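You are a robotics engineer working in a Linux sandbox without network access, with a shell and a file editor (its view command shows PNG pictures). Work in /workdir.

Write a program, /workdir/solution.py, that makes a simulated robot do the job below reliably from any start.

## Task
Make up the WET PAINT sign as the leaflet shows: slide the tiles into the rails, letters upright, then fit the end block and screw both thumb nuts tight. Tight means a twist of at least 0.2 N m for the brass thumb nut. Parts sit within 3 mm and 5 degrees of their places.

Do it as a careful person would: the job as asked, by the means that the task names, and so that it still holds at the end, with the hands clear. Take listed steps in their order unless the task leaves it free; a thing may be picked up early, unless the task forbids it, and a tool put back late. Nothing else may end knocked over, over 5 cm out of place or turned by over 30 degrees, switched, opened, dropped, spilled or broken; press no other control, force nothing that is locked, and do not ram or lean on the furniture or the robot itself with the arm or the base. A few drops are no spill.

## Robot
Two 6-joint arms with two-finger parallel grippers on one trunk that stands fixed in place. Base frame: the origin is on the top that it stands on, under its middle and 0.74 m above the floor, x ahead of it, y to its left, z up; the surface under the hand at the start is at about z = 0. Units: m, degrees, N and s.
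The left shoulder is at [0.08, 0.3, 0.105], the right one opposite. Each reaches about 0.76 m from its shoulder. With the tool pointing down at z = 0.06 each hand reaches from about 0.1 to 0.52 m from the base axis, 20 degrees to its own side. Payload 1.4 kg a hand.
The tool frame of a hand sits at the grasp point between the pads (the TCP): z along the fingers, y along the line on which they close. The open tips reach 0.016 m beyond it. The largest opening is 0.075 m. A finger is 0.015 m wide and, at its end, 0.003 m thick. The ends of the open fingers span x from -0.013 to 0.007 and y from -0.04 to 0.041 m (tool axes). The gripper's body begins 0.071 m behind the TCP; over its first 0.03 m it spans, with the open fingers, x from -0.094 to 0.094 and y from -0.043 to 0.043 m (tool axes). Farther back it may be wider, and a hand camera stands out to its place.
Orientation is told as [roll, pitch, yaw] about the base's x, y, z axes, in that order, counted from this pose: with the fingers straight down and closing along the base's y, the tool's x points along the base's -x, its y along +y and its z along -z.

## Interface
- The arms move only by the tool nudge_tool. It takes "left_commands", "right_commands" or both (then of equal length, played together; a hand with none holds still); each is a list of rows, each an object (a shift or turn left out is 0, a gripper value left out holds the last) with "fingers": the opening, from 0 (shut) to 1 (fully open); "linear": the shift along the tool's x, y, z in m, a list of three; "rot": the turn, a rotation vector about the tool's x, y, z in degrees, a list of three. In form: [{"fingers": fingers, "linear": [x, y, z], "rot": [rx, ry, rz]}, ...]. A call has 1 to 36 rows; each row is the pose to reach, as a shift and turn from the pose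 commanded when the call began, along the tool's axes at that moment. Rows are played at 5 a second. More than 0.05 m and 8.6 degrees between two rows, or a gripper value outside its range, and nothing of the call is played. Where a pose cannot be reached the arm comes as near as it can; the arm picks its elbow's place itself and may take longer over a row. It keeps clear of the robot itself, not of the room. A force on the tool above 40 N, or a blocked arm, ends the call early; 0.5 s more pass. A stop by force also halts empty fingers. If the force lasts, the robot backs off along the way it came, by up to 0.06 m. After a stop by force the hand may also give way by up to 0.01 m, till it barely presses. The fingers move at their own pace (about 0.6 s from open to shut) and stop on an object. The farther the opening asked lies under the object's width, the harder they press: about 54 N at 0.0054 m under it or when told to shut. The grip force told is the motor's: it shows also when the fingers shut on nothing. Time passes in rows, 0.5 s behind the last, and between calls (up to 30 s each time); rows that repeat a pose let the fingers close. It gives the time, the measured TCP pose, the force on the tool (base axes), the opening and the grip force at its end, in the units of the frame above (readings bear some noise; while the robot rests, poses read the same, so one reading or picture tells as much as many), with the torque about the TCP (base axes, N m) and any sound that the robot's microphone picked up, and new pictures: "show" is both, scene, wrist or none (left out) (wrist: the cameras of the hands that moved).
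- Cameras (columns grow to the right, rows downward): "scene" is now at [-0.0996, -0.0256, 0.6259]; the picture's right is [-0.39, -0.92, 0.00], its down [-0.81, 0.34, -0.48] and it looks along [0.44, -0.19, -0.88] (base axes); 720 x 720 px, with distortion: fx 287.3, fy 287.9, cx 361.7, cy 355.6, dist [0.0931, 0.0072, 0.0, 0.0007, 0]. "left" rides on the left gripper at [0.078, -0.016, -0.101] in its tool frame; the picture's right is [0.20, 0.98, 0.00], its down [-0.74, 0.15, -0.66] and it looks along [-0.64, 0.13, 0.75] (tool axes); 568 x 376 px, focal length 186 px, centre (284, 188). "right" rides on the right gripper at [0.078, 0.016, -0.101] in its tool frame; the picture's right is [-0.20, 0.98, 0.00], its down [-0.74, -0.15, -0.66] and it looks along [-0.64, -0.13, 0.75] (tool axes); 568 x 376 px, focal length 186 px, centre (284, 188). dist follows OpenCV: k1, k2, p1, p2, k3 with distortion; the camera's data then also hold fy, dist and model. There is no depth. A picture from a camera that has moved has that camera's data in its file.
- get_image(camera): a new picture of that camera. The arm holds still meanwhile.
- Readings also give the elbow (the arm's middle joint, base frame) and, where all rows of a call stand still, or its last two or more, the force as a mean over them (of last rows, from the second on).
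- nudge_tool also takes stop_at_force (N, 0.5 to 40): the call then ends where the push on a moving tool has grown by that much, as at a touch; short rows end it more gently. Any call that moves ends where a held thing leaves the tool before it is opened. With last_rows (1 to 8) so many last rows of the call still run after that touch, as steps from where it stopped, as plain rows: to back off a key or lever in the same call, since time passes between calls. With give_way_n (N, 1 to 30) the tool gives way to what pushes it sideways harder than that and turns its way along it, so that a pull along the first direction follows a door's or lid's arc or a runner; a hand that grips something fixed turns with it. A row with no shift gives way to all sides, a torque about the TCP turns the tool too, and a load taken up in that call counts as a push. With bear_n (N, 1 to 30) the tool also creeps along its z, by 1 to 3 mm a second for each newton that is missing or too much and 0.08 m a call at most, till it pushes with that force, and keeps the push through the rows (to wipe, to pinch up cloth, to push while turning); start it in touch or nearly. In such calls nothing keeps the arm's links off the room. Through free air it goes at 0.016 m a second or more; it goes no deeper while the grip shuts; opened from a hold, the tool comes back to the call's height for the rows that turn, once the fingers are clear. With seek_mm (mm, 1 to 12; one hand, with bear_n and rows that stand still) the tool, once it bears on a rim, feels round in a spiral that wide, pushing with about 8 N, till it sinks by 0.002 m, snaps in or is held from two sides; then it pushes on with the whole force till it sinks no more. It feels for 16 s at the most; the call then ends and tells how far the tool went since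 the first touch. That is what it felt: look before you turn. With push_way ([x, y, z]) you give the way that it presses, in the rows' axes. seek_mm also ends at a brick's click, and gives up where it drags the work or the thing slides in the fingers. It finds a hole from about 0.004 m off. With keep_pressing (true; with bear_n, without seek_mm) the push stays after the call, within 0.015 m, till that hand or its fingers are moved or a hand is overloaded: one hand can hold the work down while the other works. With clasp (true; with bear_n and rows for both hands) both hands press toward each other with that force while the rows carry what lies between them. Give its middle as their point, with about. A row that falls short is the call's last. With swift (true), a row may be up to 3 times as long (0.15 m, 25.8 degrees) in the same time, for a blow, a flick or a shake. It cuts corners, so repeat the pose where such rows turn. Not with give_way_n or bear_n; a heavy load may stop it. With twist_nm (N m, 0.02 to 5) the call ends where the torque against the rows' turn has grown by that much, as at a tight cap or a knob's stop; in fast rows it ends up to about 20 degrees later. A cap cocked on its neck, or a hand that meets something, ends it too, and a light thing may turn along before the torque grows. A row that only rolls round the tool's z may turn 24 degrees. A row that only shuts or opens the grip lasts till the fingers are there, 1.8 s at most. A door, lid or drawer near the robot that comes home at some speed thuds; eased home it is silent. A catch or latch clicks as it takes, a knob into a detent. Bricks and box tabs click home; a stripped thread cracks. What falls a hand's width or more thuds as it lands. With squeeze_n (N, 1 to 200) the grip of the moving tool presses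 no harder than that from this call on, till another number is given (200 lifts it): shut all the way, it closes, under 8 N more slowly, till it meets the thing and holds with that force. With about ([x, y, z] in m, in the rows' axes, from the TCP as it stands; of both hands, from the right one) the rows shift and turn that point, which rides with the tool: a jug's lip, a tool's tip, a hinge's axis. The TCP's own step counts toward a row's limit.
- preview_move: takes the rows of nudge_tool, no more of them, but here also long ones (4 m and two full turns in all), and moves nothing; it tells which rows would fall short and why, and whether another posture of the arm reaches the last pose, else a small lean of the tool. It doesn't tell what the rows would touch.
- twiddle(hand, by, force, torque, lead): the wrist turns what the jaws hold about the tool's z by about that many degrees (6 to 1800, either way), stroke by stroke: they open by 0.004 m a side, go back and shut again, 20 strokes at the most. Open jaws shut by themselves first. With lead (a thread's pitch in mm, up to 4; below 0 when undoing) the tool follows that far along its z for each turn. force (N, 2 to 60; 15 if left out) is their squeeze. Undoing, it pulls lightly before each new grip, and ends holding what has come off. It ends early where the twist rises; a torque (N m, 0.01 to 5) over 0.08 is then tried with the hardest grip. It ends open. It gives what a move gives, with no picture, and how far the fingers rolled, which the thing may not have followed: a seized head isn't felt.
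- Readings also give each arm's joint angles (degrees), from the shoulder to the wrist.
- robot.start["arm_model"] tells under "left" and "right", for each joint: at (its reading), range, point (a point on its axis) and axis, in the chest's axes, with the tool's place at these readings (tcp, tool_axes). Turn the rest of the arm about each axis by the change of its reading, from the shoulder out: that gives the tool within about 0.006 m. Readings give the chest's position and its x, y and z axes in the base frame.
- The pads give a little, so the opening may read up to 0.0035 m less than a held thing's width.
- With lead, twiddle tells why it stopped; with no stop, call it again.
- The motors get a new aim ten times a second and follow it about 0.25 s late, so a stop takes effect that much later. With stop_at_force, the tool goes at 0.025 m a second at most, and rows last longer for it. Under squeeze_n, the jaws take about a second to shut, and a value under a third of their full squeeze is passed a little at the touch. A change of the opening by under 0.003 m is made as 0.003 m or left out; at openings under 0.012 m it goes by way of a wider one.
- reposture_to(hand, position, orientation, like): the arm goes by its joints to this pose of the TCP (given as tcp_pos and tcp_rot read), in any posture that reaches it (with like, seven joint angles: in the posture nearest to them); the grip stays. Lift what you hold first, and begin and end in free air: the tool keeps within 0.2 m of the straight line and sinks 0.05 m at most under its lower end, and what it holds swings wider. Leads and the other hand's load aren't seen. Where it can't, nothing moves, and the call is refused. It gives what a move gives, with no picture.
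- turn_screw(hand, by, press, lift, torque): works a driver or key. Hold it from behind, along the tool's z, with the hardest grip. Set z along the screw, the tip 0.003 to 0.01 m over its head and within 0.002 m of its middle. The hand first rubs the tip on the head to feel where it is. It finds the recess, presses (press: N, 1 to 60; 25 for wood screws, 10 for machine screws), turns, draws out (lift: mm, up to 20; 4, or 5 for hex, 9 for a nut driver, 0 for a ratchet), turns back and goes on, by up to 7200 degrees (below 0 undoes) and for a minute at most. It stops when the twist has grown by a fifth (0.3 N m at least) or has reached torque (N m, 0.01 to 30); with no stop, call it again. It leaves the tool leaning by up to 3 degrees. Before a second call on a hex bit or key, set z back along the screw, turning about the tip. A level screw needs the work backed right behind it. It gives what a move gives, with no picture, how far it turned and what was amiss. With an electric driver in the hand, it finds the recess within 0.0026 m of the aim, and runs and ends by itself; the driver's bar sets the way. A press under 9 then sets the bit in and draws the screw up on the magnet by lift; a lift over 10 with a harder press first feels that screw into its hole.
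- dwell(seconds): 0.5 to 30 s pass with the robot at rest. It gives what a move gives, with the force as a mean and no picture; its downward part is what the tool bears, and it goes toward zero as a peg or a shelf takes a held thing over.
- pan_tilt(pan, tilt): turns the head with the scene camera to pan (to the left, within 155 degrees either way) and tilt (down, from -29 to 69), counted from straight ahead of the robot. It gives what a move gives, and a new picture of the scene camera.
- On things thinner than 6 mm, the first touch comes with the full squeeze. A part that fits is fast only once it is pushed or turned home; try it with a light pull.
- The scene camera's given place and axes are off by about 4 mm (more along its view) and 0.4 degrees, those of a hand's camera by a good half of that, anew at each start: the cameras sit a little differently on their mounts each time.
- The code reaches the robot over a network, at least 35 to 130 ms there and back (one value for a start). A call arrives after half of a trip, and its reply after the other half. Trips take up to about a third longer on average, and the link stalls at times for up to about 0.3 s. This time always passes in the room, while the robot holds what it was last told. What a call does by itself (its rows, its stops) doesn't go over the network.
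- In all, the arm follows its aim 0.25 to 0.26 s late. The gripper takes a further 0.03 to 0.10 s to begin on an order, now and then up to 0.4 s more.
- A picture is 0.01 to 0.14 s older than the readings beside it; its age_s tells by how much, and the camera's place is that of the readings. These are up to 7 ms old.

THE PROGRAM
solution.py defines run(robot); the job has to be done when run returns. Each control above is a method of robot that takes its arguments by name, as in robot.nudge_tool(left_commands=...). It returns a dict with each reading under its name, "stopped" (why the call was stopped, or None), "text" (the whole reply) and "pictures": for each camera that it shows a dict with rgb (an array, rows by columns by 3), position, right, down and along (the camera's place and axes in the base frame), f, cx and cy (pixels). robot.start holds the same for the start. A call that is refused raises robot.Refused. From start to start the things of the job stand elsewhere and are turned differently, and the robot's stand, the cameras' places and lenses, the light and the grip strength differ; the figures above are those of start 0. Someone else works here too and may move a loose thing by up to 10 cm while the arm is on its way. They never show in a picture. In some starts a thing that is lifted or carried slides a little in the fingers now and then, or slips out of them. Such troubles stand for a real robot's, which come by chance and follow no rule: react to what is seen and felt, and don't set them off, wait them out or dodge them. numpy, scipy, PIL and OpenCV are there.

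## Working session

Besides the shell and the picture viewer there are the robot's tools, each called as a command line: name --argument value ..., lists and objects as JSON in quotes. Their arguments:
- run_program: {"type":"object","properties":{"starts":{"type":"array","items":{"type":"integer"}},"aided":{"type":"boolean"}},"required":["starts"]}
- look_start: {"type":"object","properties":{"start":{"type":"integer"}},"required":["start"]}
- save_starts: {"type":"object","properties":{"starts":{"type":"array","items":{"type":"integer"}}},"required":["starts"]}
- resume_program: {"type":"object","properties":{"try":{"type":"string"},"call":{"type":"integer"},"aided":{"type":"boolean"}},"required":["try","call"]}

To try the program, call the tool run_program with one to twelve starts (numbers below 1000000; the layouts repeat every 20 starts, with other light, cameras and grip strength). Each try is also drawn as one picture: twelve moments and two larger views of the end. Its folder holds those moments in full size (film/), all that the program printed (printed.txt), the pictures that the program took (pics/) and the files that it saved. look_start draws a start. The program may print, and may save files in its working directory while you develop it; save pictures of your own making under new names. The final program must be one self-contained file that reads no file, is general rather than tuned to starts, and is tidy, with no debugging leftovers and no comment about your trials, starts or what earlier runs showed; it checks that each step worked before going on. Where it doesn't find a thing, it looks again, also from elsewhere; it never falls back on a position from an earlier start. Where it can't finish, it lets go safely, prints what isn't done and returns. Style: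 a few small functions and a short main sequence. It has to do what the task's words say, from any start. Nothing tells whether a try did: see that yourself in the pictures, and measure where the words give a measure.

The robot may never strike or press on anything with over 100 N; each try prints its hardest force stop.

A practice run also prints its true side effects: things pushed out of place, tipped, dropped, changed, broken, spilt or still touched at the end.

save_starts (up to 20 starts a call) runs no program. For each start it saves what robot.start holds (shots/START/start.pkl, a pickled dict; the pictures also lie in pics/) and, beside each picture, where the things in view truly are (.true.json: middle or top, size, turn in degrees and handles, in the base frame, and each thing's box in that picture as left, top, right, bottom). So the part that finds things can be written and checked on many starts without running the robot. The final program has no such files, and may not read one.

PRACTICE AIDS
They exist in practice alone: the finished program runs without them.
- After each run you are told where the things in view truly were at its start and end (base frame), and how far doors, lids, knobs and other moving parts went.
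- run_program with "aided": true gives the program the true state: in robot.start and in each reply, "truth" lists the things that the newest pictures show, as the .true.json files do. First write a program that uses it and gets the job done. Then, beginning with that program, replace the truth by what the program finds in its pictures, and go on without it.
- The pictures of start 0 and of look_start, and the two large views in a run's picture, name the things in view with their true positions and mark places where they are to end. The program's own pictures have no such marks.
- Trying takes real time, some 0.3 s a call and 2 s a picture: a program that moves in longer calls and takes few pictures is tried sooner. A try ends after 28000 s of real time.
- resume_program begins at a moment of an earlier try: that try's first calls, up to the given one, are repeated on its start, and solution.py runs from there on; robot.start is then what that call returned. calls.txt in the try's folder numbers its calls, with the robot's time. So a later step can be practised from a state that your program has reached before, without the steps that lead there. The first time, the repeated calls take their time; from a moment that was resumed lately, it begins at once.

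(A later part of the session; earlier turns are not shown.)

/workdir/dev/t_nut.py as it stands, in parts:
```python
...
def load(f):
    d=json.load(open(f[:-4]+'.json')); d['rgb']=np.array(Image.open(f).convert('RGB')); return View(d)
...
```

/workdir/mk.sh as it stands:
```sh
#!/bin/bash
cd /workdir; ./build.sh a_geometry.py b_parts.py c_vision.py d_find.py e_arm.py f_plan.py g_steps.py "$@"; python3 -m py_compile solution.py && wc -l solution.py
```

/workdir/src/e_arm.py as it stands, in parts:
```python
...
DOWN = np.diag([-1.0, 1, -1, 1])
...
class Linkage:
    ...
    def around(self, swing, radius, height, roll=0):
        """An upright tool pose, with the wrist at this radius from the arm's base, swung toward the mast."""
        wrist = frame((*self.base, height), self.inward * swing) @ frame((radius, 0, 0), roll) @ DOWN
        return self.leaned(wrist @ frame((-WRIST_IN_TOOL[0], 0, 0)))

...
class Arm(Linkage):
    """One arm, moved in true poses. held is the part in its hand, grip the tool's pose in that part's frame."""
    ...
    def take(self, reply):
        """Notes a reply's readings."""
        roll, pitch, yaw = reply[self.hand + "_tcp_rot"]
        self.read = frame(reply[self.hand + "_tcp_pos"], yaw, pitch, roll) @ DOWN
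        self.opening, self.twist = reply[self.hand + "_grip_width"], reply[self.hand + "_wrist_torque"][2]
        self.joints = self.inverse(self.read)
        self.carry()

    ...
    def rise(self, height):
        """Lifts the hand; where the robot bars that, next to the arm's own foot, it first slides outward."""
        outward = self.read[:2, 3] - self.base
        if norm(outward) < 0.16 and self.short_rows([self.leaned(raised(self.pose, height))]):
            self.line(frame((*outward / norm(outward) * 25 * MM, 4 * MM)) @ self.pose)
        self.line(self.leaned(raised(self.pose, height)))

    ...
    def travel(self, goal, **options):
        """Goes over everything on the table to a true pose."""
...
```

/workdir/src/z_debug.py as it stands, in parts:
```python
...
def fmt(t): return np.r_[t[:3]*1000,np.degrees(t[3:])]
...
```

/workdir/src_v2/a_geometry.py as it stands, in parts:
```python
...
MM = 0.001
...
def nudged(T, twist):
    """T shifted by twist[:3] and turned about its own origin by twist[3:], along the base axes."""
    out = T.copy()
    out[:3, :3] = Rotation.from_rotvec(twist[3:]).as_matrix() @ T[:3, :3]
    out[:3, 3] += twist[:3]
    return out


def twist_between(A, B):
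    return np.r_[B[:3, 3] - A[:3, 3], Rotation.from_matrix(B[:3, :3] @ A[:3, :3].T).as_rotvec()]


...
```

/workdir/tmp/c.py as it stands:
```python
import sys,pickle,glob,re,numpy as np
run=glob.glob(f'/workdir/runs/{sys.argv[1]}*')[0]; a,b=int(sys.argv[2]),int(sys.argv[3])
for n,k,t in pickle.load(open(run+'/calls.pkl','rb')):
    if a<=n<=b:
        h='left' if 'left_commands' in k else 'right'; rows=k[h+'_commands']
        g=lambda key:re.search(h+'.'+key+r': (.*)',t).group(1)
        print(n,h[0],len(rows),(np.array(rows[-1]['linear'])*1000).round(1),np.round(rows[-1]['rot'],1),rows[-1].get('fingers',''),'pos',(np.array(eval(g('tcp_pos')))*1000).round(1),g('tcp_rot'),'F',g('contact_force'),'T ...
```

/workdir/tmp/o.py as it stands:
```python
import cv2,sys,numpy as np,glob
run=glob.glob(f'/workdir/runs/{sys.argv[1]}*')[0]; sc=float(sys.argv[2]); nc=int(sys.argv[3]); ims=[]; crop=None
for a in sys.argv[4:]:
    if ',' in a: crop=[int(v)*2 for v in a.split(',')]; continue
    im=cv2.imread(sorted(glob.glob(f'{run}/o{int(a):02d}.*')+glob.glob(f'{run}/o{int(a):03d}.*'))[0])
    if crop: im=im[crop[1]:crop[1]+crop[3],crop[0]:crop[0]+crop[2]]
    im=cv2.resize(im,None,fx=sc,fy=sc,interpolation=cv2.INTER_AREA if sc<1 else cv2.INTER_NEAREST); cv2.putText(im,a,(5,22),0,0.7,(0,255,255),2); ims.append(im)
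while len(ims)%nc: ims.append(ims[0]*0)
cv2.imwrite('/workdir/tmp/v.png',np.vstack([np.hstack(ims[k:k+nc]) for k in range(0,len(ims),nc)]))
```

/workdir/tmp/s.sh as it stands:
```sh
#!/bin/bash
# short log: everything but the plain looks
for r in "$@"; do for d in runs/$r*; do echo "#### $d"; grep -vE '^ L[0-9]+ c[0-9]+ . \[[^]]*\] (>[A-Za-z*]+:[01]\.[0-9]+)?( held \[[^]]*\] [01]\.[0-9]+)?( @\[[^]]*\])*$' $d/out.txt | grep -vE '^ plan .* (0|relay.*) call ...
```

View /workdir/tmp/v.png

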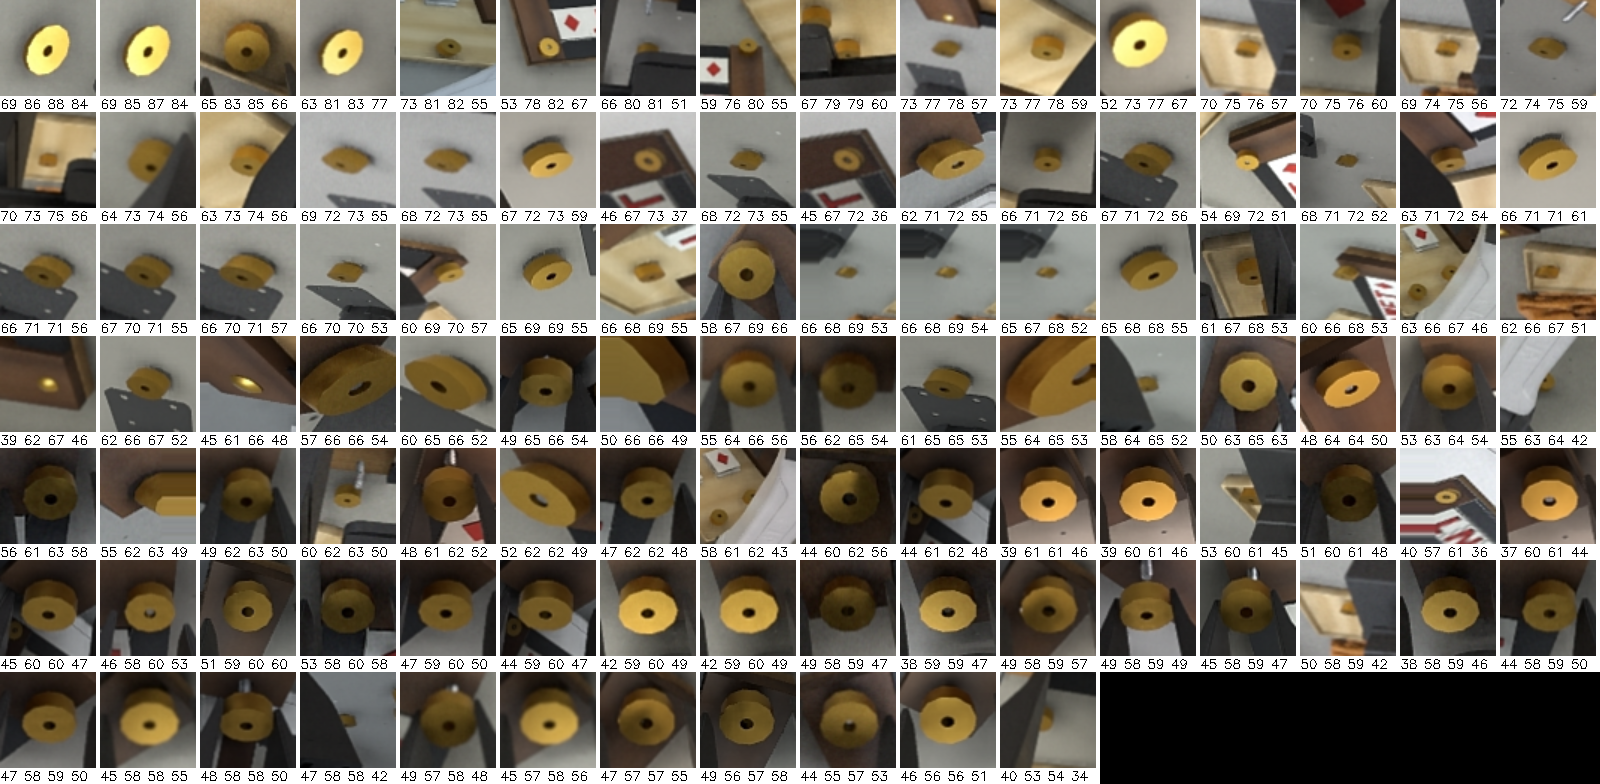

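```bash
cd /workdir && for s in 102 123; do tmp/s.sh 031_start$s | grep -v '^ L' | grep -v '^ S1 \|^ cal \|^== [fpt]' | cut -c1-170 | head -70; done
```

```text
#### runs/031_start102
   effort 1
   effort 1
   effort 2
tile 1 of PAINT: the P is not where it was
 S44 board[354, -143, 0]:0.74 tray:0.50 tray:0.47 A:0.95 N:0.98 T:0.97 P:0.99 I:0.99 nut[263, -357, 0]:0.76 nut[138, -309, 0]:0.77 block[374, -601, 4]:0.85
   effort 1
   settle left [-0.6  0.3  1.2 -0.1  0.   0.1] 4
   settle left [ 0.1  0.2 -5.1 -0.2  0.1  0. ] 5
   settle left [ 0.2  0.  -5.7  0.1  0.   0.1] 5
   settle left [ 0.1 -0.1 -5.6 -0.   0.1  0.1] 5
== a thumb nut t=885 call [545]
 strokes right lean 0 [195.  -3.]
  wring 0.52
  wring 0.61
== a thumb nut t=1243 call [689]
 plan nut [ 137. -313.    0.] right turn 120 lean 16 op 42 0 calls 103
   settle left [ 0.1 11.5  0.1 -0.1 -0.1  0.1] 8
   settle left [-0.2  8.   0.3  0.1 -0.1 -0.1] 4
a thumb nut: the fingers missed the nut
 S120 board[354, -143, 0]:0.86 tray:0.53 tray:0.46 nut[132, -309, 0]:0.75
 plan nut [ 132. -309.   -0.] right turn 120 lean 24 op 42 4 calls 236
   settle left [ 0.4  8.7  0.4  0.1  0.1 -0. ] 8
   settle left [-0.4  8.7 -1.8 -0.3 -0.1 -0.3] 4
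a thumb nut: the nut sits badly in the hand
   effort 1
   effort 2
 S125 board[357, -144, 0]:0.83 tray:0.80 tray:0.62 nut[132, -322, 0]:0.58
 plan nut [ 132. -322.   -0.] right turn 120 lean 8 op 42 0 calls 67
   settle left [-0.6  5.3  0.  -0.2 -0.1  0.1] 8
   settle left [-0.5  6.5  0.3  0.2  0.4  0.1] 4
   settle left [-0.1  3.7 -0.5  0.  -0.3 -0. ] 12
   settle left [ 0.8  3.9 -0.4 -0.1  0.2  0.2] 12
   settle left [ 0.9  3.8 -6.9 -0.  -0.1 -0.1] 5
   settle left [ 0.7  1.1 -0.5  0.1 -0.1 -0.3] 12
   settle left [ 0.5  1.8 -0.3  0.1  0.   0.1] 12
   settle left [ 0.4  2.1 -6.8 -0.  -0.  -0.1] 5
   settle left [ 0.   2.6 -0.8  0.1  0.1 -0.6] 12
   settle left [ 0.2  2.8 -0.9  0.1 -0.1  0.1] 12
   settle left [-0.2  2.9 -7.6 -0.2 -0.2 -0.1] 5
   settle left [-0.2  3.8 -0.7 -0.1 -0.  -0. ] 12
   settle left [ 0.3  4.4 -1.  -0.1 -0.1  0. ] 12
   settle left [ 0.4  4.  -7.5 -0.1  0.1  0. ] 5
   settle left [ 0.1  2.9 -1.   0.  -0.1 -1. ] 12
   settle left [ 0.7  3.6 -1.3  0.  -0.2 -0.1] 12
   settle left [ 0.5  2.7 -7.9  0.  -0.1 -0.1] 5
a thumb nut: the nut does not catch
   effort 1
   effort 2
 S149 board[356, -144, 0]:0.84 tray:0.47 tray:0.46 nut[133, -334, 0]:0.46
 plan nut [ 133. -334.   -0.] right turn 120 lean 8 op 42 0 calls 43
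   settle left [-1.   5.8 -0.3  0.3  0.2  0.1] 8
   settle left [-1.5  7.2 -2.4 -0.2 -0.1 -0.6] 4
   settle left [ 0.8 -1.   0.2  0.3 -0.3 -9.1] 12
   settle left [ -1.   -0.4  -0.6   0.   -0.1 -14.1] 12
   settle left [ -0.9  -0.   -2.7   0.2  -0.2 -16.8] 5
   settle left [-0.2 -0.5 -0.2  0.1 -0.1 -7.8] 12
   settle left [ -0.3  -0.4   0.8   0.1  -0.4 -12.6] 12
   settle left [ -0.5   0.1  -3.7   0.1  -0.2 -13.3] 5
   settle left [-0.6  0.  -0.3  0.4  0.1 -7.5] 12
   settle left [ -0.3  -0.1  -0.4  -0.   -0.2 -10.9] 12
   settle left [ -0.3   0.1  -7.1   0.2  -0.1 -11.2] 5
   settle left [-0.6  0.2 -0.3 -0.2 -0.1 -7.3] 12
   settle left [ -0.5   0.   -0.4   0.1  -0.1 -11.6] 12
   settle left [ -0.4  -0.4  -6.7   0.1  -0.2 -12.4] 5
   settle left [-0.2  0.   0.3 -0.  -0.3 -8.6] 12
   settle left [ -1.5  -0.5  -0.2   0.2  -0.  -13.5] 12
   settle left [ -0.6   0.1  -5.1   0.4  -0.1 -14.9] 5
a thumb nut: the nut does not catch
   effort 1
#### runs/031_start123
   effort 1
   !! call 65 ['stopped in row 7 (right hand): the held thing left the tool; the commanded pose is now the measured one']
tile 2 of *WET*: a part slipped out of the right hand
 S15 board[297, 68, 0]:0.53 *:0.96 tray:0.54 tray:0.43 A:0.83 T:0.98 W:0.85 T:0.91 N:0.95 *:0.88 P:0.91 E:0.92 I:0.92 nut[65, -174, 0]:0.76 nut[246, -121, 0]:0.77 block[4
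   settle left [ 0.3 -0.9 -5.6 -0.1  0.1 -0.2] 8
tile 2 of *WET*: the tile does not come to lie before its rail
 S21 board[299, 69, 0]:0.61 *:0.92 tray:0.53 tray:0.72 A:0.98 T:0.86 W:0.81 T:0.91 N:0.97 *:0.98 P:0.98 E:0.93 I:0.99 nut[67, -174, 0]:0.76 nut[249, -120, 0]:0.75 block[4
   effort 1
   settle left [ 1.1 -1.4  3.3 -0.2 -0.2  0.2] 2
   settle left [ 0.7  0.  15.6 -0.   0.1  0.2] 8
   settle left [ 1.6 -1.   3.4 -0.4 -0.1  0.1] 4
   effort 1
   effort 2
tile 4 of PAINT: the N has been moved
 S63 board[294, 68, 0]:0.92 P:0.99 A:0.93 I:0.72 tray:0.65 tray:0.47 T:0.91 N:0.94 nut[65, -174, 0]:0.76 nut[246, -121, 0]:0.77 block[418, -363, 4]:0.93
   settle left [ 0.2 -0.3  1.9 -0.1 -0.1 -0.1] 4
   settle left [ 1.5 -0.3  3.5 -0.  -0.2 -0.1] 2
 plan block [ 418. -363.    4.] right turn 90 lean 0 op 56 1 calls 7
   settle left [ 0.3  0.2  1.3  0.1  0.  -0.1] 5
== a thumb nut t=754 call [442]
 strokes right lean 0 [300. 102.]
  wring 0.43
  wring 0.54
== a thumb nut t=1122 call [601]
a thumb nut: no hand reaches the place
 S101 board[294, 67, 0]:0.84 tray:0.54 tray:0.47 nut[65, -174, 0]:0.76
 plan nut [  65. -174.    0.] right turn -120 lean 8 op 75 relay [ 260. -120.] -120 calls 258
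   settle left [ 0.7  0.2 -1.   0.1 -0.3  0.1] 5
 strokes right lean 0 [315. 117.]
  wring 0.45
  wring 0.49
The sign is made up.
END t=1821 calls 1365 real 1525
```

```bash
cd /workdir && for s in 128 117 118; do tmp/s.sh 031_start$s | grep -v '^ L' | grep -v '^ S1 \|^ cal \|^== [fpt]' | cut -c1-150 | head -40; done; for s in 101 112 109; do tmp/s.sh 031_start$s | grep -v '^ L' | grep -v '^ S1 \|^ cal \|^== [fpt]' | cut -c1-150 | sed '/== a thumb/q' | head -20; done
```

```text
#### runs/031_start128
   settle left [-0.1  0.1  1.1  0.1 -0.1 -0.1] 4
   settle left [-0.5 -0.2  1.8 -0.2 -0.1  0.2] 4
   settle left [ 1.9  0.9  0.5  0.1 -0.5  0.1] 2
 plan block [ 356. -535.    4.] right turn 90 lean 0 op 56 1 calls 4
   settle left [ 0.6 -0.1  0.7  0.  -0.1 -0.1] 5
== a thumb nut t=751 call [438]
 strokes left lean 8 [210.  12.]
  wring 0.52
  wring 0.51
== a thumb nut t=1139 call [618]
   settle left [-0.3  0.6  0.4 -0.   0.1  0. ] 5
 strokes right lean 8 [   0. -198.]
  wring 0.48
  wring 0.50
The sign is made up.
END t=1556 calls 797 real 1312
#### runs/031_start117
   effort 1
   effort 1
   effort 2
tile 5 of *WET*: the * has been moved
 S38 board[275, -53, 0]:0.51 *:1.00 W:0.98 E:0.98 T:0.86 tray:0.41 tray:0.43 A:0.96 T:0.97 N:0.98 *:0.94 P:0.93 I:0.91 nut[147, -240, 0]:0.77 nut[216,
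   settle left [-0.7  0.2  1.1 -0.2 -0.1 -0. ] 4
   settle left [ 1.5  0.8  0.   0.2 -0.5  0. ] 2
   effort 1
 plan block [ 404. -453.    4.] right turn 90 lean 0 op 56 1 calls 9
   settle left [ 0.7  0.5 -0.1  0.  -0.  -0.1] 12
   settle left [ 0.4  0.2 -0.3 -0.  -0.3 -0. ] 12
== a thumb nut t=817 call [464]
 plan nut [ 145. -243.   -0.] right turn 180 lean 0 op 42 1 calls 7
   settle left [ 1.1  0.5 -0.4  0.2 -0.2  0. ] 5
 strokes right lean 8 [345. 147.]
  wring 0.53
  wring 0.64
== a thumb nut t=1162 call [613]
   settle left [-0.1  0.6  0.3  0.2  0.1  0.1] 5
 strokes left lean 8 [210.  12.]
  wring 0.54
  wring 0.50
The sign is made up.
END t=1600 calls 788 real 1379
#### runs/031_start118
   settle left [ 1.8  1.1  0.4  0.1 -0.6  0.2] 2
 plan block [ 355. -509.    4.] right turn 90 lean 0 op 56 1 calls 4
   effort 1
   effort 2
the end block: the block is not where it was
 S75 board[309, -84, 0]:0.99 tray:0.67 tray:0.65 nut[201, -233, 0]:0.77 nut[231, -459, 4]:0.75 block[356, -436, 4]:0.95
 plan block [ 356. -436.    4.] right turn 90 lean 0 op 64 1 calls 6
== a thumb nut t=790 call [449]
 strokes right lean 0 [315. 117.]
  wring 0.48
  wring 0.52
== a thumb nut t=1138 call [594]
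 plan nut [ 231. -458.    4.] right turn 180 lean 0 op 42 1 calls 4
   settle left [ 1.   0.8 -0.   0.2 -0.1 -0.3] 12
 strokes right lean 8 [345. 147.]
  wring 0.49
  wring 0.55
The sign is made up.
END t=1520 calls 769 real 1274
#### runs/031_start101
   settle left [ 0.3 -0.   1.1 -0.  -0.   0.1] 4
 plan block [ 393. -610.    4.] right turn 90 lean 8 op 56 1 calls 4
== a thumb nut t=767 call [430]
#### runs/031_start112
   settle left [-0.  -0.4 -1.8  0.1  0.1 -0. ] 4
   settle left [-0.2  0.2  1.4 -0.  -0.1  0. ] 4
   settle left [ 0.6 -0.3  1.3 -0.1 -0.2  0.2] 4
   settle left [-0.2  0.3 -1.6  0.1 -0.1  0.1] 5
== a thumb nut t=688 call [415]
#### runs/031_start109
tile 5 of *WET*: the * sits badly in the hand
 S38 board[280, 121, 0]:0.91 *:0.88 W:1.00 E:1.00 T:0.99 tray:0.65 tray:0.81 *:0.93 A:0.85 T:0.95 N:0.97 P:0.92 I:0.86 nut[121, -132, 0]:0.76 nut[268,
tile 5 of *WET*: the * sits badly in the hand
 S43 board[280, 123, 0]:0.82 *:0.83 W:0.99 E:1.00 T:1.00 tray:0.78 tray:0.41 *:0.93 A:0.97 T:0.97 N:0.98 P:0.97 I:0.98 nut[121, -129, 0]:0.76 nut[268,
   settle left [-1.7  0.3  0.   0.2  0.5 -0. ] 2
   settle left [-1.3  0.9 -1.   0.2  0.3  0.1] 2
   settle left [ 0.6 -1.3  3.  -0.3 -0.3 -0.1] 4
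   settle left [ 0.1 -0.2  1.6 -0.   0.  -0.1] 5
== a thumb nut t=940 call [528]
```

```bash
cd /workdir && tmp/s.sh 031_start102 | grep -v '^ L' | grep -v '^ S1 \|^ cal \|^== [fpt]' | cut -c1-150 | tail -n +71 | grep -v 'settle left' ; grep -A12 'plan nut \[ 137' runs/031_start102/out.txt | cut -c1-150; python3 tmp/c.py 031_start102 790 816 | cut -c1-170
```

```text
   effort 2
 S173 board[354, -143, 0]:0.84 tray:0.53 tray:0.46 nut[138, -342, 0]:0.43
 plan nut [ 136. -345.    0.] right turn 120 lean 8 op 42 0 calls 17
 strokes right lean 0 [195.  -3.]
  wring 0.10
  wring 0.52
  wring 0.59
The sign is made up.
END t=2650 calls 1984 real 2248
 plan nut [ 137. -313.    0.] right turn 120 lean 16 op 42 0 calls 103
 L118 c794 r [ 0.7 -0.7 -0.1 -0.1 -0.1 -0. ] board:0.09 >nut:0.93
 L119 c796 r [ 0.1  0.1 -0.4  0.   0.   0. ] board:0.01 >nut:0.98
   settle left [ 0.1 11.5  0.1 -0.1 -0.1  0.1] 8
   settle left [-0.2  8.   0.3  0.1 -0.1 -0.1] 4
a thumb nut: the fingers missed the nut
 S120 board[354, -143, 0]:0.86 tray:0.53 tray:0.46 nut[132, -309, 0]:0.75
 plan nut [ 132. -309.   -0.] right turn 120 lean 24 op 42 4 calls 236
 L121 c1055 r [-0.4  0.8  1.   0.1 -0.   0. ] board:0.54 >nut:0.79
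 L122 c1057 r [-0.3 -0.4  0.5 -0.1  0.1 -0.1] board:0.45 >nut:0.98
   settle left [ 0.4  8.7  0.4  0.1  0.1 -0. ] 8
   settle left [-0.4  8.7 -1.8 -0.3 -0.1 -0.3] 4
 L123 c1076 r FAIL[ 0.1  0.1 -0.5 -0.  -0.   0. ] >board:0.17 held [0. 0. 0. 0. 0. 0.] 0.08 @[138.6 -75.2  48.7 121. ] @[138.6 -75.2  48.7 121. ]
791 r 1 [0. 0. 0.] [ 0. -0.  0.] 0.3506666666666667 pos [ 397.7 -295.6   68.7] [0.9, -1.1, 66.3] F [1.0, 0.3, 0.1] T [0.02, -0.02, -0.01] 0.0269
793 r 31 [127.3 215.7  15.3] [-16.4   8.9 128.4] 0.5640000000000001 pos [ 148.8 -325.3   54.4] [-0.4, 16.2, -63.0] F [1.0, -1.0, 1.6] T [0.01, 0.07, 0.04] 0.0427
795 r 3 [-4.3 -0.6 19.6] [0.  0.1 0. ]  pos [ 146.5 -325.2   35.3] [-0.3, 16.3, -62.7] F [1.0, 0.4, 0.5] T [0.03, 0.07, 0.07] 0.0427
797 r 1 [-1.8  0.2  2.4] [-0.1  0.   0.4]  pos [ 147.4 -326.3   33. ] [-0.4, 16.3, -63.1] F [0.2, -0.1, 0.8] T [0.0, 0.06, 0.01] 0.0427
798 r 1 [-1.1 -0.6  0.5] [-0.1  0.   0.3]  pos [ 147.8 -327.5   31.9] [-0.4, 16.3, -63.5] F [2.3, -1.6, -1.0] T [-0.07, -0.07, -0.01] 0.0427
799 r 1 [-0.8 -1.  -0.4] [-0.2  0.   0.4]  pos [ 147.9 -328.3   31.7] [-0.4, 16.2, -64.1] F [1.1, -0.7, 1.5] T [-0.04, -0.02, 0.0] 0.0427
800 r 1 [-0.3 -0.9 -0.5] [-0.1  0.1  0.2]  pos [ 147.4 -328.9   31.9] [-0.3, 16.2, -64.2] F [-0.2, 0.5, -0.1] T [0.0, -0.03, 0.02] 0.0427
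801 r 1 [-0.4 -0.4 -0.3] [0.  0.1 0.1]  pos [ 147.3 -329.6   32. ] [-0.3, 16.2, -64.3] F [0.1, 0.9, -0.4] T [0.01, -0.04, -0.03] 0.0427
802 r 1 [-0.5 -0.4 -0.3] [ 0.1  0.1 -0. ]  pos [ 146.9 -329.5   31.7] [-0.4, 16.5, -64.4] F [-0.5, 1.0, 0.0] T [-0.02, 0.0, -0.03] 0.0427
803 r 1 [ 0.1  0.3 -0.4] [-0.  -0.2 -0.1]  pos [ 147.2 -329.8   32.1] [-0.3, 16.5, -64.4] F [0.5, 1.0, 0.2] T [-0.02, 0.01, -0.01] 0.0427
804 r 1 [-0.2 -0.1 -0.1] [ 0.1 -0.2 -0.1]  pos [ 147.1 -329.8   32.1] [-0.4, 16.4, -64.4] F [1.0, 1.7, -0.7] T [0.0, -0.02, -0.01] 0.0427
805 r 3 [ 1.1  2.8 13.2] [ 0.3  0.1 -1.1]  pos [ 146.7 -325.4   21. ] [-0.5, 16.5, -62.9] F [2.6, -3.6, 1.0] T [0.03, 0.11, 0.04] 0.0427
806 r 1 [-1.3 -0.   0.4] [-0.3 -0.2  0.5]  pos [ 147.9 -325.9   19.8] [-0.3, 16.2, -63.3] F [-0.8, 0.4, 0.6] T [-0.01, 0.07, 0.02] 0.0427
807 r 1 [-0.1 -0.8 -0.3] [-0.1  0.1  0.5]  pos [ 147.7 -326.3   19.9] [-0.3, 16.2, -63.5] F [0.0, 0.1, 0.2] T [0.01, 0.0, -0.02] 0.0427
808 r 1 [-0.1 -0.6 -0.2] [-0.   0.1  0.2]  pos [ 147.4 -326.4   19.8] [-0.3, 16.1, -63.9] F [1.4, 0.0, -0.1] T [0.02, 0.01, 0.02] 0.0427
809 r 1 [ 0.1 -0.2 -0.3] [-0.   0.2  0.3]  pos [ 147.4 -326.5   19.8] [-0.5, 16.2, -64.2] F [0.6, -0.2, -0.1] T [-0.01, -0.03, 0.05] 0.0427
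810 r 1 [ 0. -0. -0.] [ 0. -0. -0.] 0.0 pos [ 147.4 -326.5   20.3] [-0.4, 16.2, -64.3] F [0.0, 0.5, 0.5] T [-0.01, -0.07, -0.03] 0.0217
811 r 1 [ 0. -0. -0.] [ 0. -0. -0.] 0.396 pos [ 147.1 -326.3   20.1] [-0.4, 16.3, -64.4] F [1.5, 0.2, -0.1] T [-0.01, -0.02, 0.01] 0.0297
813 r 3 [  2.   -2.  -25.5] [ 0.4 -0.2 -1.4]  pos [ 147.6 -329.5   43.3] [-0.2, 16.6, -63.0] F [-2.5, 1.4, -2.0] T [-0.08, -0.11, 0.05] 0.0297
814 r 23 [-120.9 -216.7 -156.3] [ -6.4 -16.2  39.4]  pos [  28.7 -573.2  163.6] [0.6, -0.9, -102.4] F [0.4, 3.2, -1.0] T [0.04, 0.0, 0.02] 0.0297
815 r 1 [-0. -0.  0.] [ 0.  0. -0.] 1.0 pos [  28.3 -573.2  163.6] [0.5, -0.8, -102.6] F [0.9, 0.7, -0.9] T [-0.04, -0.03, 0.01] 0.0749
```

```bash
cd /workdir && python3 tmp/c.py 031_start102 684 791 | cut -c1-150 | awk 'NR<8 || NR%5==0'; python3 - <<'E'
import pickle
for n,k,t in pickle.load(open('/workdir/runs/031_start102/calls.pkl','rb')):
    if n in (793,): print(t)
E
```

```text
684 r 4 [-0. -0.  0.] [ 0.1 -0.   3. ]  pos [ 399.8 -295.2   44.7] [0.6, -1.4, 72.4] F [-1.8, -1.5, 0.8] T [-0.03, -0.14, 0.36] 0.0252
685 r 4 [-0. -0.  0.] [ 0.1 -0.   3. ]  pos [ 400.4 -295.    44.8] [0.6, -1.3, 70.3] F [-1.4, -0.4, -0.1] T [0.14, 0.26, 0.44] 0.0252
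686 r 4 [0. 0. 0.] [ 0.1 -0.   3. ]  pos [ 400.5 -294.7   44.8] [0.6, -1.3, 68.3] F [-2.1, 0.2, -0.2] T [-0.1, -0.08, 0.61] 0.0252
687 r 1 [-0. -0.  0.] [ 0.  0. -0.] 0.4426666666666667 pos [ 398.3 -295.3   45. ] [0.7, -1.2, 65.0] F [-1.3, 0.8, -0.4] T [-0.01, 0.0, 0.08] 0.0333
688 r 3 [ -0.9   2.4 -25. ] [-0.1 -0.1 -2.8]  pos [ 397.  -295.7   66.1] [1.0, -1.1, 66.0] F [-0.9, -0.1, -1.6] T [0.01, -0.04, 0.02] 0.0333
690 r 1 [0. 0. 0.] [ 0. -0.  0.] 0.3506666666666667 pos [ 398.  -295.9   68.6] [0.8, -1.2, 66.2] F [3.7, 1.6, 1.2] T [0.0, 0.02, 0.02] 0.0262
692 r 1 [0. 0. 0.] [ 0. -0.  0.] 0.5640000000000001 pos [ 397.8 -295.7   68.6] [0.9, -1.1, 66.3] F [-0.2, 0.0, -0.3] T [0.02, -0.04, -0.04] 0.0423
728 r 1 [0. 0. 0.] [ 0. -0.  0.] 0.4573333333333333 pos [ 397.7 -295.8   68.6] [0.9, -1.1, 66.3] F [0.3, 1.2, 0.0] T [0.02, -0.02, 0.01] 0.0343
760 r 1 [0. 0. 0.] [ 0. -0.  0.] 0.4573333333333333 pos [ 397.7 -295.9   68.6] [0.9, -1.1, 66.3] F [0.0, 0.6, -1.6] T [-0.02, -0.01, -0.02] 0.0347
786 r 1 [0. 0. 0.] [ 0. -0.  0.] 0.4573333333333333 pos [ 397.7 -296.    68.7] [0.9, -1.1, 66.2] F [-0.8, 0.8, 0.1] T [0.05, 0.0, -0.01] 0.0339
time: 1277.1
left_tcp_pos: [0.0119, 0.5669, 0.1643]
left_tcp_rot: [2.1, -3.8, 98.4]
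left_contact_force: [-0.2, -0.3, 0.0]
left_wrist_torque: [-0.02, -0.02, -0.01]
left_grip_width: 0.0749
left_grip_force: 0.1
left_joint angles: [-98.9, 6.5, 0.0, 88.3, 81.4, 92.0, -0.4]
left_elbow: [0.052, 0.3491, 0.367]
right_tcp_pos: [0.1488, -0.3253, 0.0544]
right_tcp_rot: [-0.4, 16.2, -63.0]
right_contact_force: [1.0, -1.0, 1.6]
right_wrist_torque: [0.01, 0.07, 0.04]
right_grip_width: 0.0427
right_grip_force: 0.1
right_joint angles: [-38.6, -15.7, 0.0, 139.4, 71.4, 83.8, 23.5]
right_elbow: [0.0201, -0.268, 0.3589]
right joints allow a turn about the tool's z of: [10.0, -20.0]
chest position: [0.0, -0.0001, 0.105]
chest axes: [[1.0, 0.0, 0.0], [0.0, 1.0, 0.0], [0.0, 0.0, 1.0]]
head pan, tilt: [-20.0, 62.1]
```

```bash
cd /workdir && sed -n 740,750p runs/031_start102/calls.txt | cut -c1-200; grep -n 'c68[0-9]\|c69' runs/031_start102/out.txt | head; cat > src/z_t.py <<'E'
def _run(robot):
    arm=Arm(robot,'right'); print('start',robot.start['right_tcp_pos'],robot.start['right_tcp_rot'],robot.start['right_joint angles'])
    def show(tag): print(tag,'aim-read',fmt(twist_between(arm.read,arm.aim)))
    def sync():
        roll,pitch,yaw=Rotation.from_matrix((arm.aim@DOWN)[:3,:3]).as_euler('xyz',degrees=True)
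        r=robot.reposture_to(hand='right',position=arm.aim[:3,3].tolist(),orientation=[roll,pitch,yaw],like=like[0])
        print(r['text'][:60].replace('\n','|'),[l for l in r['text'].split('\n') if not re.match('left|right|chest|head|time',l)]); arm.take(r)
    like=[robot.start['right_joint angles']]
    arm.aim=nudged(arm.read,np.radians([0,0,0,0,0,3]))
    arm.rise(20*MM); show('risen')
    sync(); show('synced')
    sync(); show('synced')
    for goal in (arm.around(-40,0.25,0.1,-60),arm.around(30,0.35,0.07,60),arm.around(60,0.2,0.07,0)):
        arm.travel(goal); show('travelled')
        like[0]=robot.dwell(seconds=0.5)['right_joint angles']; sync(); show('synced')
E
./mk.sh z_debug.py z_t.py
```

```text
740 1256.9 s preview_move
741 1257.9 s nudge_tool
742 1258.0 s preview_move
743 1258.0 s preview_move
744 1258.1 s preview_move
745 1258.2 s preview_move
746 1258.3 s preview_move
747 1258.4 s preview_move
748 1258.5 s preview_move
749 1258.5 s preview_move
750 1258.6 s preview_move
177: L117 c689 r [ 0.4  0.9 -0.1  0.2 -0.   0.2] >nut:0.92 @[136.8  74.3  26.7   0.2]
1560 solution.py
```

resume_program --try "031_start102" --call 689

```text
start 102: the program ran to its end; ended at 1270 s after 13 calls; force stops 0; side effects: none; picture: runs/032_start102/film.png
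truly, at the start (base frame, m): railed sign board middle [0.362, -0.144, 0.019], turned -104.0 degrees; diamond tile middle [0.45, 0.154, 0.011], turned -95.0 degrees; letter w tile middle [0.396, -0.449, 0.011], turned -76.0 degrees; letter e tile middle [0.371, 0.251, 0.011], turned -95.0 degrees; letter t tile middle [0.278, 0.169, 0.011], turned -95.0 degrees; diamond tile middle [0.331, -0.543, 0.011], turned -76.0 degrees; letter p tile middle [0.286, 0.258, 0.011], turned -95.0 degrees; letter a tile middle [0.414, -0.521, 0.011], turned -76.0 degrees; letter i tile middle [0.457, 0.244, 0.011], turned -95.0 degrees; letter n tile middle [0.364, 0.162, 0.011], turned -95.0 degrees; letter t tile middle [0.312, -0.47, 0.011], turned -76.0 degrees; end block middle [0.379, -0.61, 0.01], turned -76.0 degrees; brass thumb nut middle [0.27, -0.362, 0.007], turned -42.0 degrees; brass thumb nut middle [0.144, -0.313, 0.007], turned -163.0 degrees; tile tray middle [0.368, 0.206, 0.007], turned -95.0 degrees; end block tray middle [0.332, -0.546, 0.007], turned -76.0 degrees
truly, at the end (base frame, m): railed sign board middle [0.363, -0.144, 0.019], turned -104.0 degrees; diamond tile middle [0.377, -0.237, 0.021], turned -104.0 degrees; letter w tile middle [0.409, -0.109, 0.021], turned -104.0 degrees; letter e tile middle [0.398, -0.151, 0.021], turned -104.0 degrees; letter t tile middle [0.307, -0.221, 0.021], turned -104.0 degrees; diamond tile middle [0.419, -0.066, 0.021], turned -104.0 degrees; letter p tile middle [0.349, -0.049, 0.021], turned -104.0 degrees; letter a tile middle [0.339, -0.092, 0.021], turned -104.0 degrees; letter i tile middle [0.328, -0.135, 0.021], turned -104.0 degrees; letter n tile middle [0.318, -0.178, 0.021], turned -104.0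 degrees; letter t tile middle [0.387, -0.194, 0.021], turned -104.0 degrees; end block middle [0.331, -0.277, 0.02], turned -103.0 degrees; brass thumb nut middle [0.402, -0.294, 0.033], turned 0.0 degrees; end block tray middle [0.332, -0.546, 0.007], turned -76.0 degrees; tile tray middle [0.368, 0.206, 0.007], turned -95.0 degrees
```

```bash
cd /workdir && cat runs/032_start102/out.txt | cut -c1-250
```

```text
start [0.3974, -0.2956, 0.0662] [0.9, -1.1, 66.0] [6.5, 20.1, 0.0, 94.1, 66.1, 88.6, -59.5]
risen aim-read [-0.8  0.1 -0.8 -0.  -0.1  2.3]
time: 1244.6|left_tcp_pos: [0.0121, 0.5669, 0.1644]|left_tcp []
synced aim-read [-1.  -0.4  0.7 -0.1 -0.2  0.2]
time: 1245.4|left_tcp_pos: [0.0121, 0.5669, 0.1644]|left_tcp []
synced aim-read [-1.1 -0.3  0.7  0.1 -0.1  0.2]
travelled aim-read [-1.6  0.1  0.2 -0.1  0.3 -0.3]
time: 1254.8|left_tcp_pos: [0.0121, 0.5669, 0.1644]|left_tcp []
synced aim-read [-1.6  0.1  0.2 -0.1  0.3 -0.3]
travelled aim-read [ 1.1  1.7 -1.3 -0.2  0.1  0.4]
time: 1265.6|left_tcp_pos: [0.0121, 0.5669, 0.1644]|left_tcp []
synced aim-read [ 1.3  1.2 -1.2 -0.2  0.1  0.3]
travelled aim-read [-0.8 -1.7  0.6 -0.3  0.2  0.1]
time: 1270.4|left_tcp_pos: [0.0121, 0.5669, 0.1644]|left_tcp []
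synced aim-read [ 0.1 -0.7  0.7 -0.2  0.1  0. ]
END t=1270 calls 13 real 12
```

```bash
cd /workdir && grep -B7 -A3 'sits badly' runs/031_start109/out.txt | cut -c1-190; grep -B9 -A6 '0.7  0.  15.6' runs/031_start123/out.txt | cut -c1-190;  grep -B14 -A1 'does not come to lie' runs/031_start123/out.txt | cut -c1-190
```

```text
 L32 c166 l [0.5 1.  0.1 0.1 0.  0.1] >board:0.95 held [-0.1 -0.   0.  -0.1 -0.   0. ] 0.99
 L33 c172 l [ 0.3 -0.4 -0.1 -0.1 -0.  -0.1] >T:0.98 @[79.4 36.2 13.6 -0.2]
== tile 5 of *WET* t=335 call [172]
 plan * [ 387. -269.    4.] right turn 90 lean 0 op 60 relay [260. -40.] 60 calls 8
 L34 c182 r [-0.4 -0.5  1.3  0.1 -0.1 -0.1] >*:0.98
 L35 c184 r [-0.3  0.6 -0.4  0.1  0.1  0. ] >*:1.00
 L36 c191 r FAIL[ 0.1 -0.  -0.1 -0.  -0.   0. ] board:0.26 held [0. 0. 0. 0. 0. 0.] 0.06
tile 5 of *WET*: the * sits badly in the hand
 L37 c194 r [-0.3  2.3  0.3  0.2  0.1  0.3]  held [ 0.6 -0.5 -0.5 -0.2 -0.1  0.1] 0.62
 S38 board[280, 121, 0]:0.91 *:0.88 W:1.00 E:1.00 T:0.99 tray:0.65 tray:0.81 *:0.93 A:0.85 T:0.95 N:0.97 P:0.92 I:0.86 nut[121, -132, 0]:0.76 nut[268, -190, 4]:0.73 block[423, -340, 4]:0.91
 plan * [ 387. -266.    4.] right turn 90 lean 0 op 60 relay [260. -40.] 60 calls 6
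 L39 c210 r [ 0.1 -1.1 -0.3  0.   0.  -0.2] >*:0.95
 L40 c212 r [-0.1  0.   0.1  0.1  0.1  0. ] >*:0.99
 L41 c221 r FAIL[ 0.1 -0.1 -0.  -0.  -0.  -0. ] board:0.03 N:0.41 nut:0.35 held [0. 0. 0. 0. 0. 0.] 0.00
tile 5 of *WET*: the * sits badly in the hand
 L42 c224 r [-0.4  1.2  0.2  0.2  0.1  0.2]  held [ 0.2 -0.6 -0.4 -0.3  0.  -0.2] 0.62
 S43 board[280, 123, 0]:0.82 *:0.83 W:0.99 E:1.00 T:1.00 tray:0.78 tray:0.41 *:0.93 A:0.97 T:0.97 N:0.98 P:0.97 I:0.98 nut[121, -129, 0]:0.76 nut[268, -187, 4]:0.73 block[422, -337, 4]:1.00
 plan * [ 387. -263.    4.] right turn 90 lean 8 op 60 relay [240. -20.] 60 calls 5
 L48 c254 l [ 1.  -0.4 -0.8 -0.3 -0.1  0. ] >P:1.00 @[ 83.2 -36.3  13.7   0.4]
== tile 2 of PAINT t=453 call [254]
 plan A [ 467. -282.    4.] right turn 90 lean 8 op 60 relay [ 320. -100.] -60 calls 8
 L49 c264 r [-0.5  0.3 -0.   0.1  0.1  0.1] >A:0.98
 L50 c266 r [ 0.1  0.7  0.5  0.1 -0.   0. ] >A:0.97
 L51 c274 r [ 0.3  0.1  0.1 -0.   0.  -0. ] I:0.08 held [ 0.4  0.  -1.3 -0.6 -0.7  0.1] 0.86
 plan A [ 321. -100.    0.] left turn 90 lean 0 op 60 0 calls 7
 L52 c287 l [-1.6  5.4  0.2  0.2  0.5  0. ] >A:0.98 N:0.04 nut:0.14
 L53 c289 l [ 0.3 -0.1 -0.  -0.  -0.1 -0. ] >A:0.97 N:0.05 nut:0.11
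   settle left [ 0.7  0.  15.6 -0.   0.1  0.2] 8
   settle left [ 1.6 -1.   3.4 -0.4 -0.1  0.1] 4
 L54 c306 l [-0.1 -0.2  0.8 -0.1 -0.1  0. ] >board:0.94 held [-0.8  0.6 -1.  -0.1  0.3 -0.2] 0.96
 L55 c308 l [ 0.2 -0.6 -0.1  0.   0.  -0. ] >board:0.92 nut:0.35 held [-0.2 -0.2  0.2 -0.1 -0.3 -0.2] 1.00
 L56 c313 l [-0.1 -0.6 -0.4 -0.2 -0.1 -0.1] >A:0.99 @[ 81.8 -36.   13.7   0.2]
== tile 3 of PAINT t=548 call [313]
 plan I [419. 499.   4.] left turn 90 lean 0 op 60 0 calls 4
 L12 c49 r [-0.9  1.   0.   0.1  0.1  0.1] >*:1.00 @[80.9 35.7 13.6 -0.3]
== tile 2 of *WET* t=120 call [49]
 plan W [ 455. -202.    4.] right turn 0 lean 0 op 74 relay [ 160. -140.] 30 calls 5
 L13 c56 r [-0.8  1.6  0.1  0.3  0.2 -0. ] >W:1.00
 L14 c58 r [ 0.   0.  -0.3  0.   0.   0. ] >W:0.99
   !! call 65 ['stopped in row 7 (right hand): the held thing left the tool; the commanded pose is now the measured one']
tile 2 of *WET*: a part slipped out of the right hand
 S15 board[297, 68, 0]:0.53 *:0.96 tray:0.54 tray:0.43 A:0.83 T:0.98 W:0.85 T:0.91 N:0.95 *:0.88 P:0.91 E:0.92 I:0.92 nut[65, -174, 0]:0.76 nut[246, -121, 0]:0.77 block[419, -356, 4]:0.90
 plan W [ 435. -193.    4.] right turn 90 lean 0 op 60 0 calls 6
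 L16 c79 r [-1.2 -0.7 -0.9 -0.2  0.1 -0.1] >W:0.67
 L17 c81 r [-0.1 -0.   0.4 -0.1 -0.  -0.1] >W:0.60
 L18 c90 r [ 0.4  0.3 -0.1  0.1 -0.1 -0. ] >board:0.98 held [-0.2  0.3 -3.4 -3.1 -1.1  1.8] 0.78
 L19 c92 r [-0.8  0.3  0.3  0.  -0.   0.2] >board:0.99 held [ 0.9  1.2 -2.2 -5.3 -1.  -1.2] 0.99
   settle left [ 0.3 -0.9 -5.6 -0.1  0.1 -0.2] 8
tile 2 of *WET*: the tile does not come to lie before its rail
 L20 c103 r [-1.7  5.2 -0.3  0.1  0.2  0.5]  held [ 0.8  0.1  0.5 -1.9 -0.9 -0.5] 0.74
```

```bash
cd /workdir && python3 tmp/o.py 031_start109 0.7 2 36 37 41 42; python3 tmp/c.py 031_start123 286 302 | cut -c1-170
```

```text
286 l 7 [  85.5 -103.5   41.9] [ 0.4  1.3 -8.4] 0.8026666666666668 pos [ 319.8 -104.    58. ] [-3.8, 0.2, 28.0] F [-0.2, 1.1, 0.7] T [0.08, 0.05, -0.04] 0.0601
288 l 2 [ 1.5 -5.7 20.5] [ 0.4 -0.4  0.2]  pos [ 321.2 -110.3   39.6] [-4.0, -0.1, 27.8] F [-2.6, 4.4, -0.4] T [0.0, 0.0, -0.04] 0.0601
290 l 1 [ 2.2 -1.5 -0.3] [ 0.5  0.1 -0.1]  pos [ 322.2 -113.4   37.6] [-4.7, -0.1, 28.2] F [6.5, -8.5, 1.0] T [0.14, 0.02, -0.08] 0.0601
291 l 1 [ 2.2  0.4 -0.1] [-0.1  0.1  0.3]  pos [ 318.5 -114.4   36.9] [-4.4, -0.1, 27.9] F [4.5, -4.0, 1.4] T [0.01, 0.03, -0.05] 0.0601
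292 l 1 [-1.2 -0.3  0.7] [ 0.2  0.1 -0. ]  pos [ 320.1 -113.2   34.8] [-4.4, 0.0, 28.1] F [6.8, -8.6, 1.2] T [0.08, 0.09, 0.03] 0.0601
293 l 1 [ 0.6 -0.4  2.2] [ 0.2 -0.   0.2]  pos [ 318.7 -114.6   33.7] [-4.5, 0.0, 27.9] F [1.5, -1.3, 0.5] T [0.02, 0.03, -0.01] 0.0601
294 l 1 [-1.1 -0.   1.1] [ 0.1 -0.   0. ]  pos [ 319.6 -114.7   32.2] [-4.6, -0.1, 27.6] F [2.7, -3.6, 0.1] T [0.03, 0.02, 0.03] 0.0601
295 l 1 [-0.4  0.5  1.5] [-0.   0.  -0.3]  pos [ 319.3 -112.7   27.6] [-4.3, -0.1, 27.9] F [-2.7, 2.4, -1.9] T [0.03, 0.02, -0.05] 0.0601
296 l 1 [ 0.2 -0.9  4.7] [ 0.3  0.1 -0. ]  pos [ 320.6 -114.2   25.9] [-4.7, -0.1, 27.8] F [-2.7, 3.5, 0.1] T [0.07, 0.02, 0.03] 0.0601
297 l 1 [0.6 0.5 1.7] [-0.1  0.1 -0.1]  pos [ 319.1 -114.6   24.5] [-4.6, -0.1, 27.7] F [3.1, -3.0, 1.7] T [0.11, 0.05, -0.01] 0.0601
298 l 1 [-2.5  3.   3.5] [-1.  -0.3  0. ]  pos [ 318.8 -113.2   23.5] [-4.3, -0.1, 27.7] F [-4.2, 6.5, -0.6] T [-0.05, 0.0, 0.01] 0.0601
299 l 1 [-0.3 -1.5 -1.3] [ 0.3  0.1 -0.2]  pos [ 319.1 -113.2   23.7] [-4.3, 0.0, 28.0] F [-5.5, 7.1, -1.6] T [-0.06, -0.07, -0.03] 0.0601
300 l 1 [-0.  -1.3 -0.1] [ 0.3 -0.   0.1]  pos [ 322.4 -115.4   26.4] [-5.0, -0.1, 28.0] F [1.9, -3.7, 0.1] T [0.1, -0.02, 0.01] 0.0601
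301 l 1 [ 1.6  1.7 -1.7] [-0.4  0.1  0.1]  pos [ 319.9 -114.8   24.6] [-4.7, -0.1, 27.9] F [3.8, -4.3, 1.2] T [0.08, 0.06, -0.05] 0.0601
302 l 1 [-0.1  0.4  0.6] [-0.1  0.1 -0. ]  pos [ 318.2 -113.6   24.6] [-4.2, -0.1, 27.8] F [-5.4, 8.6, -2.1] T [-0.09, -0.02, -0.04] 0.0601
```

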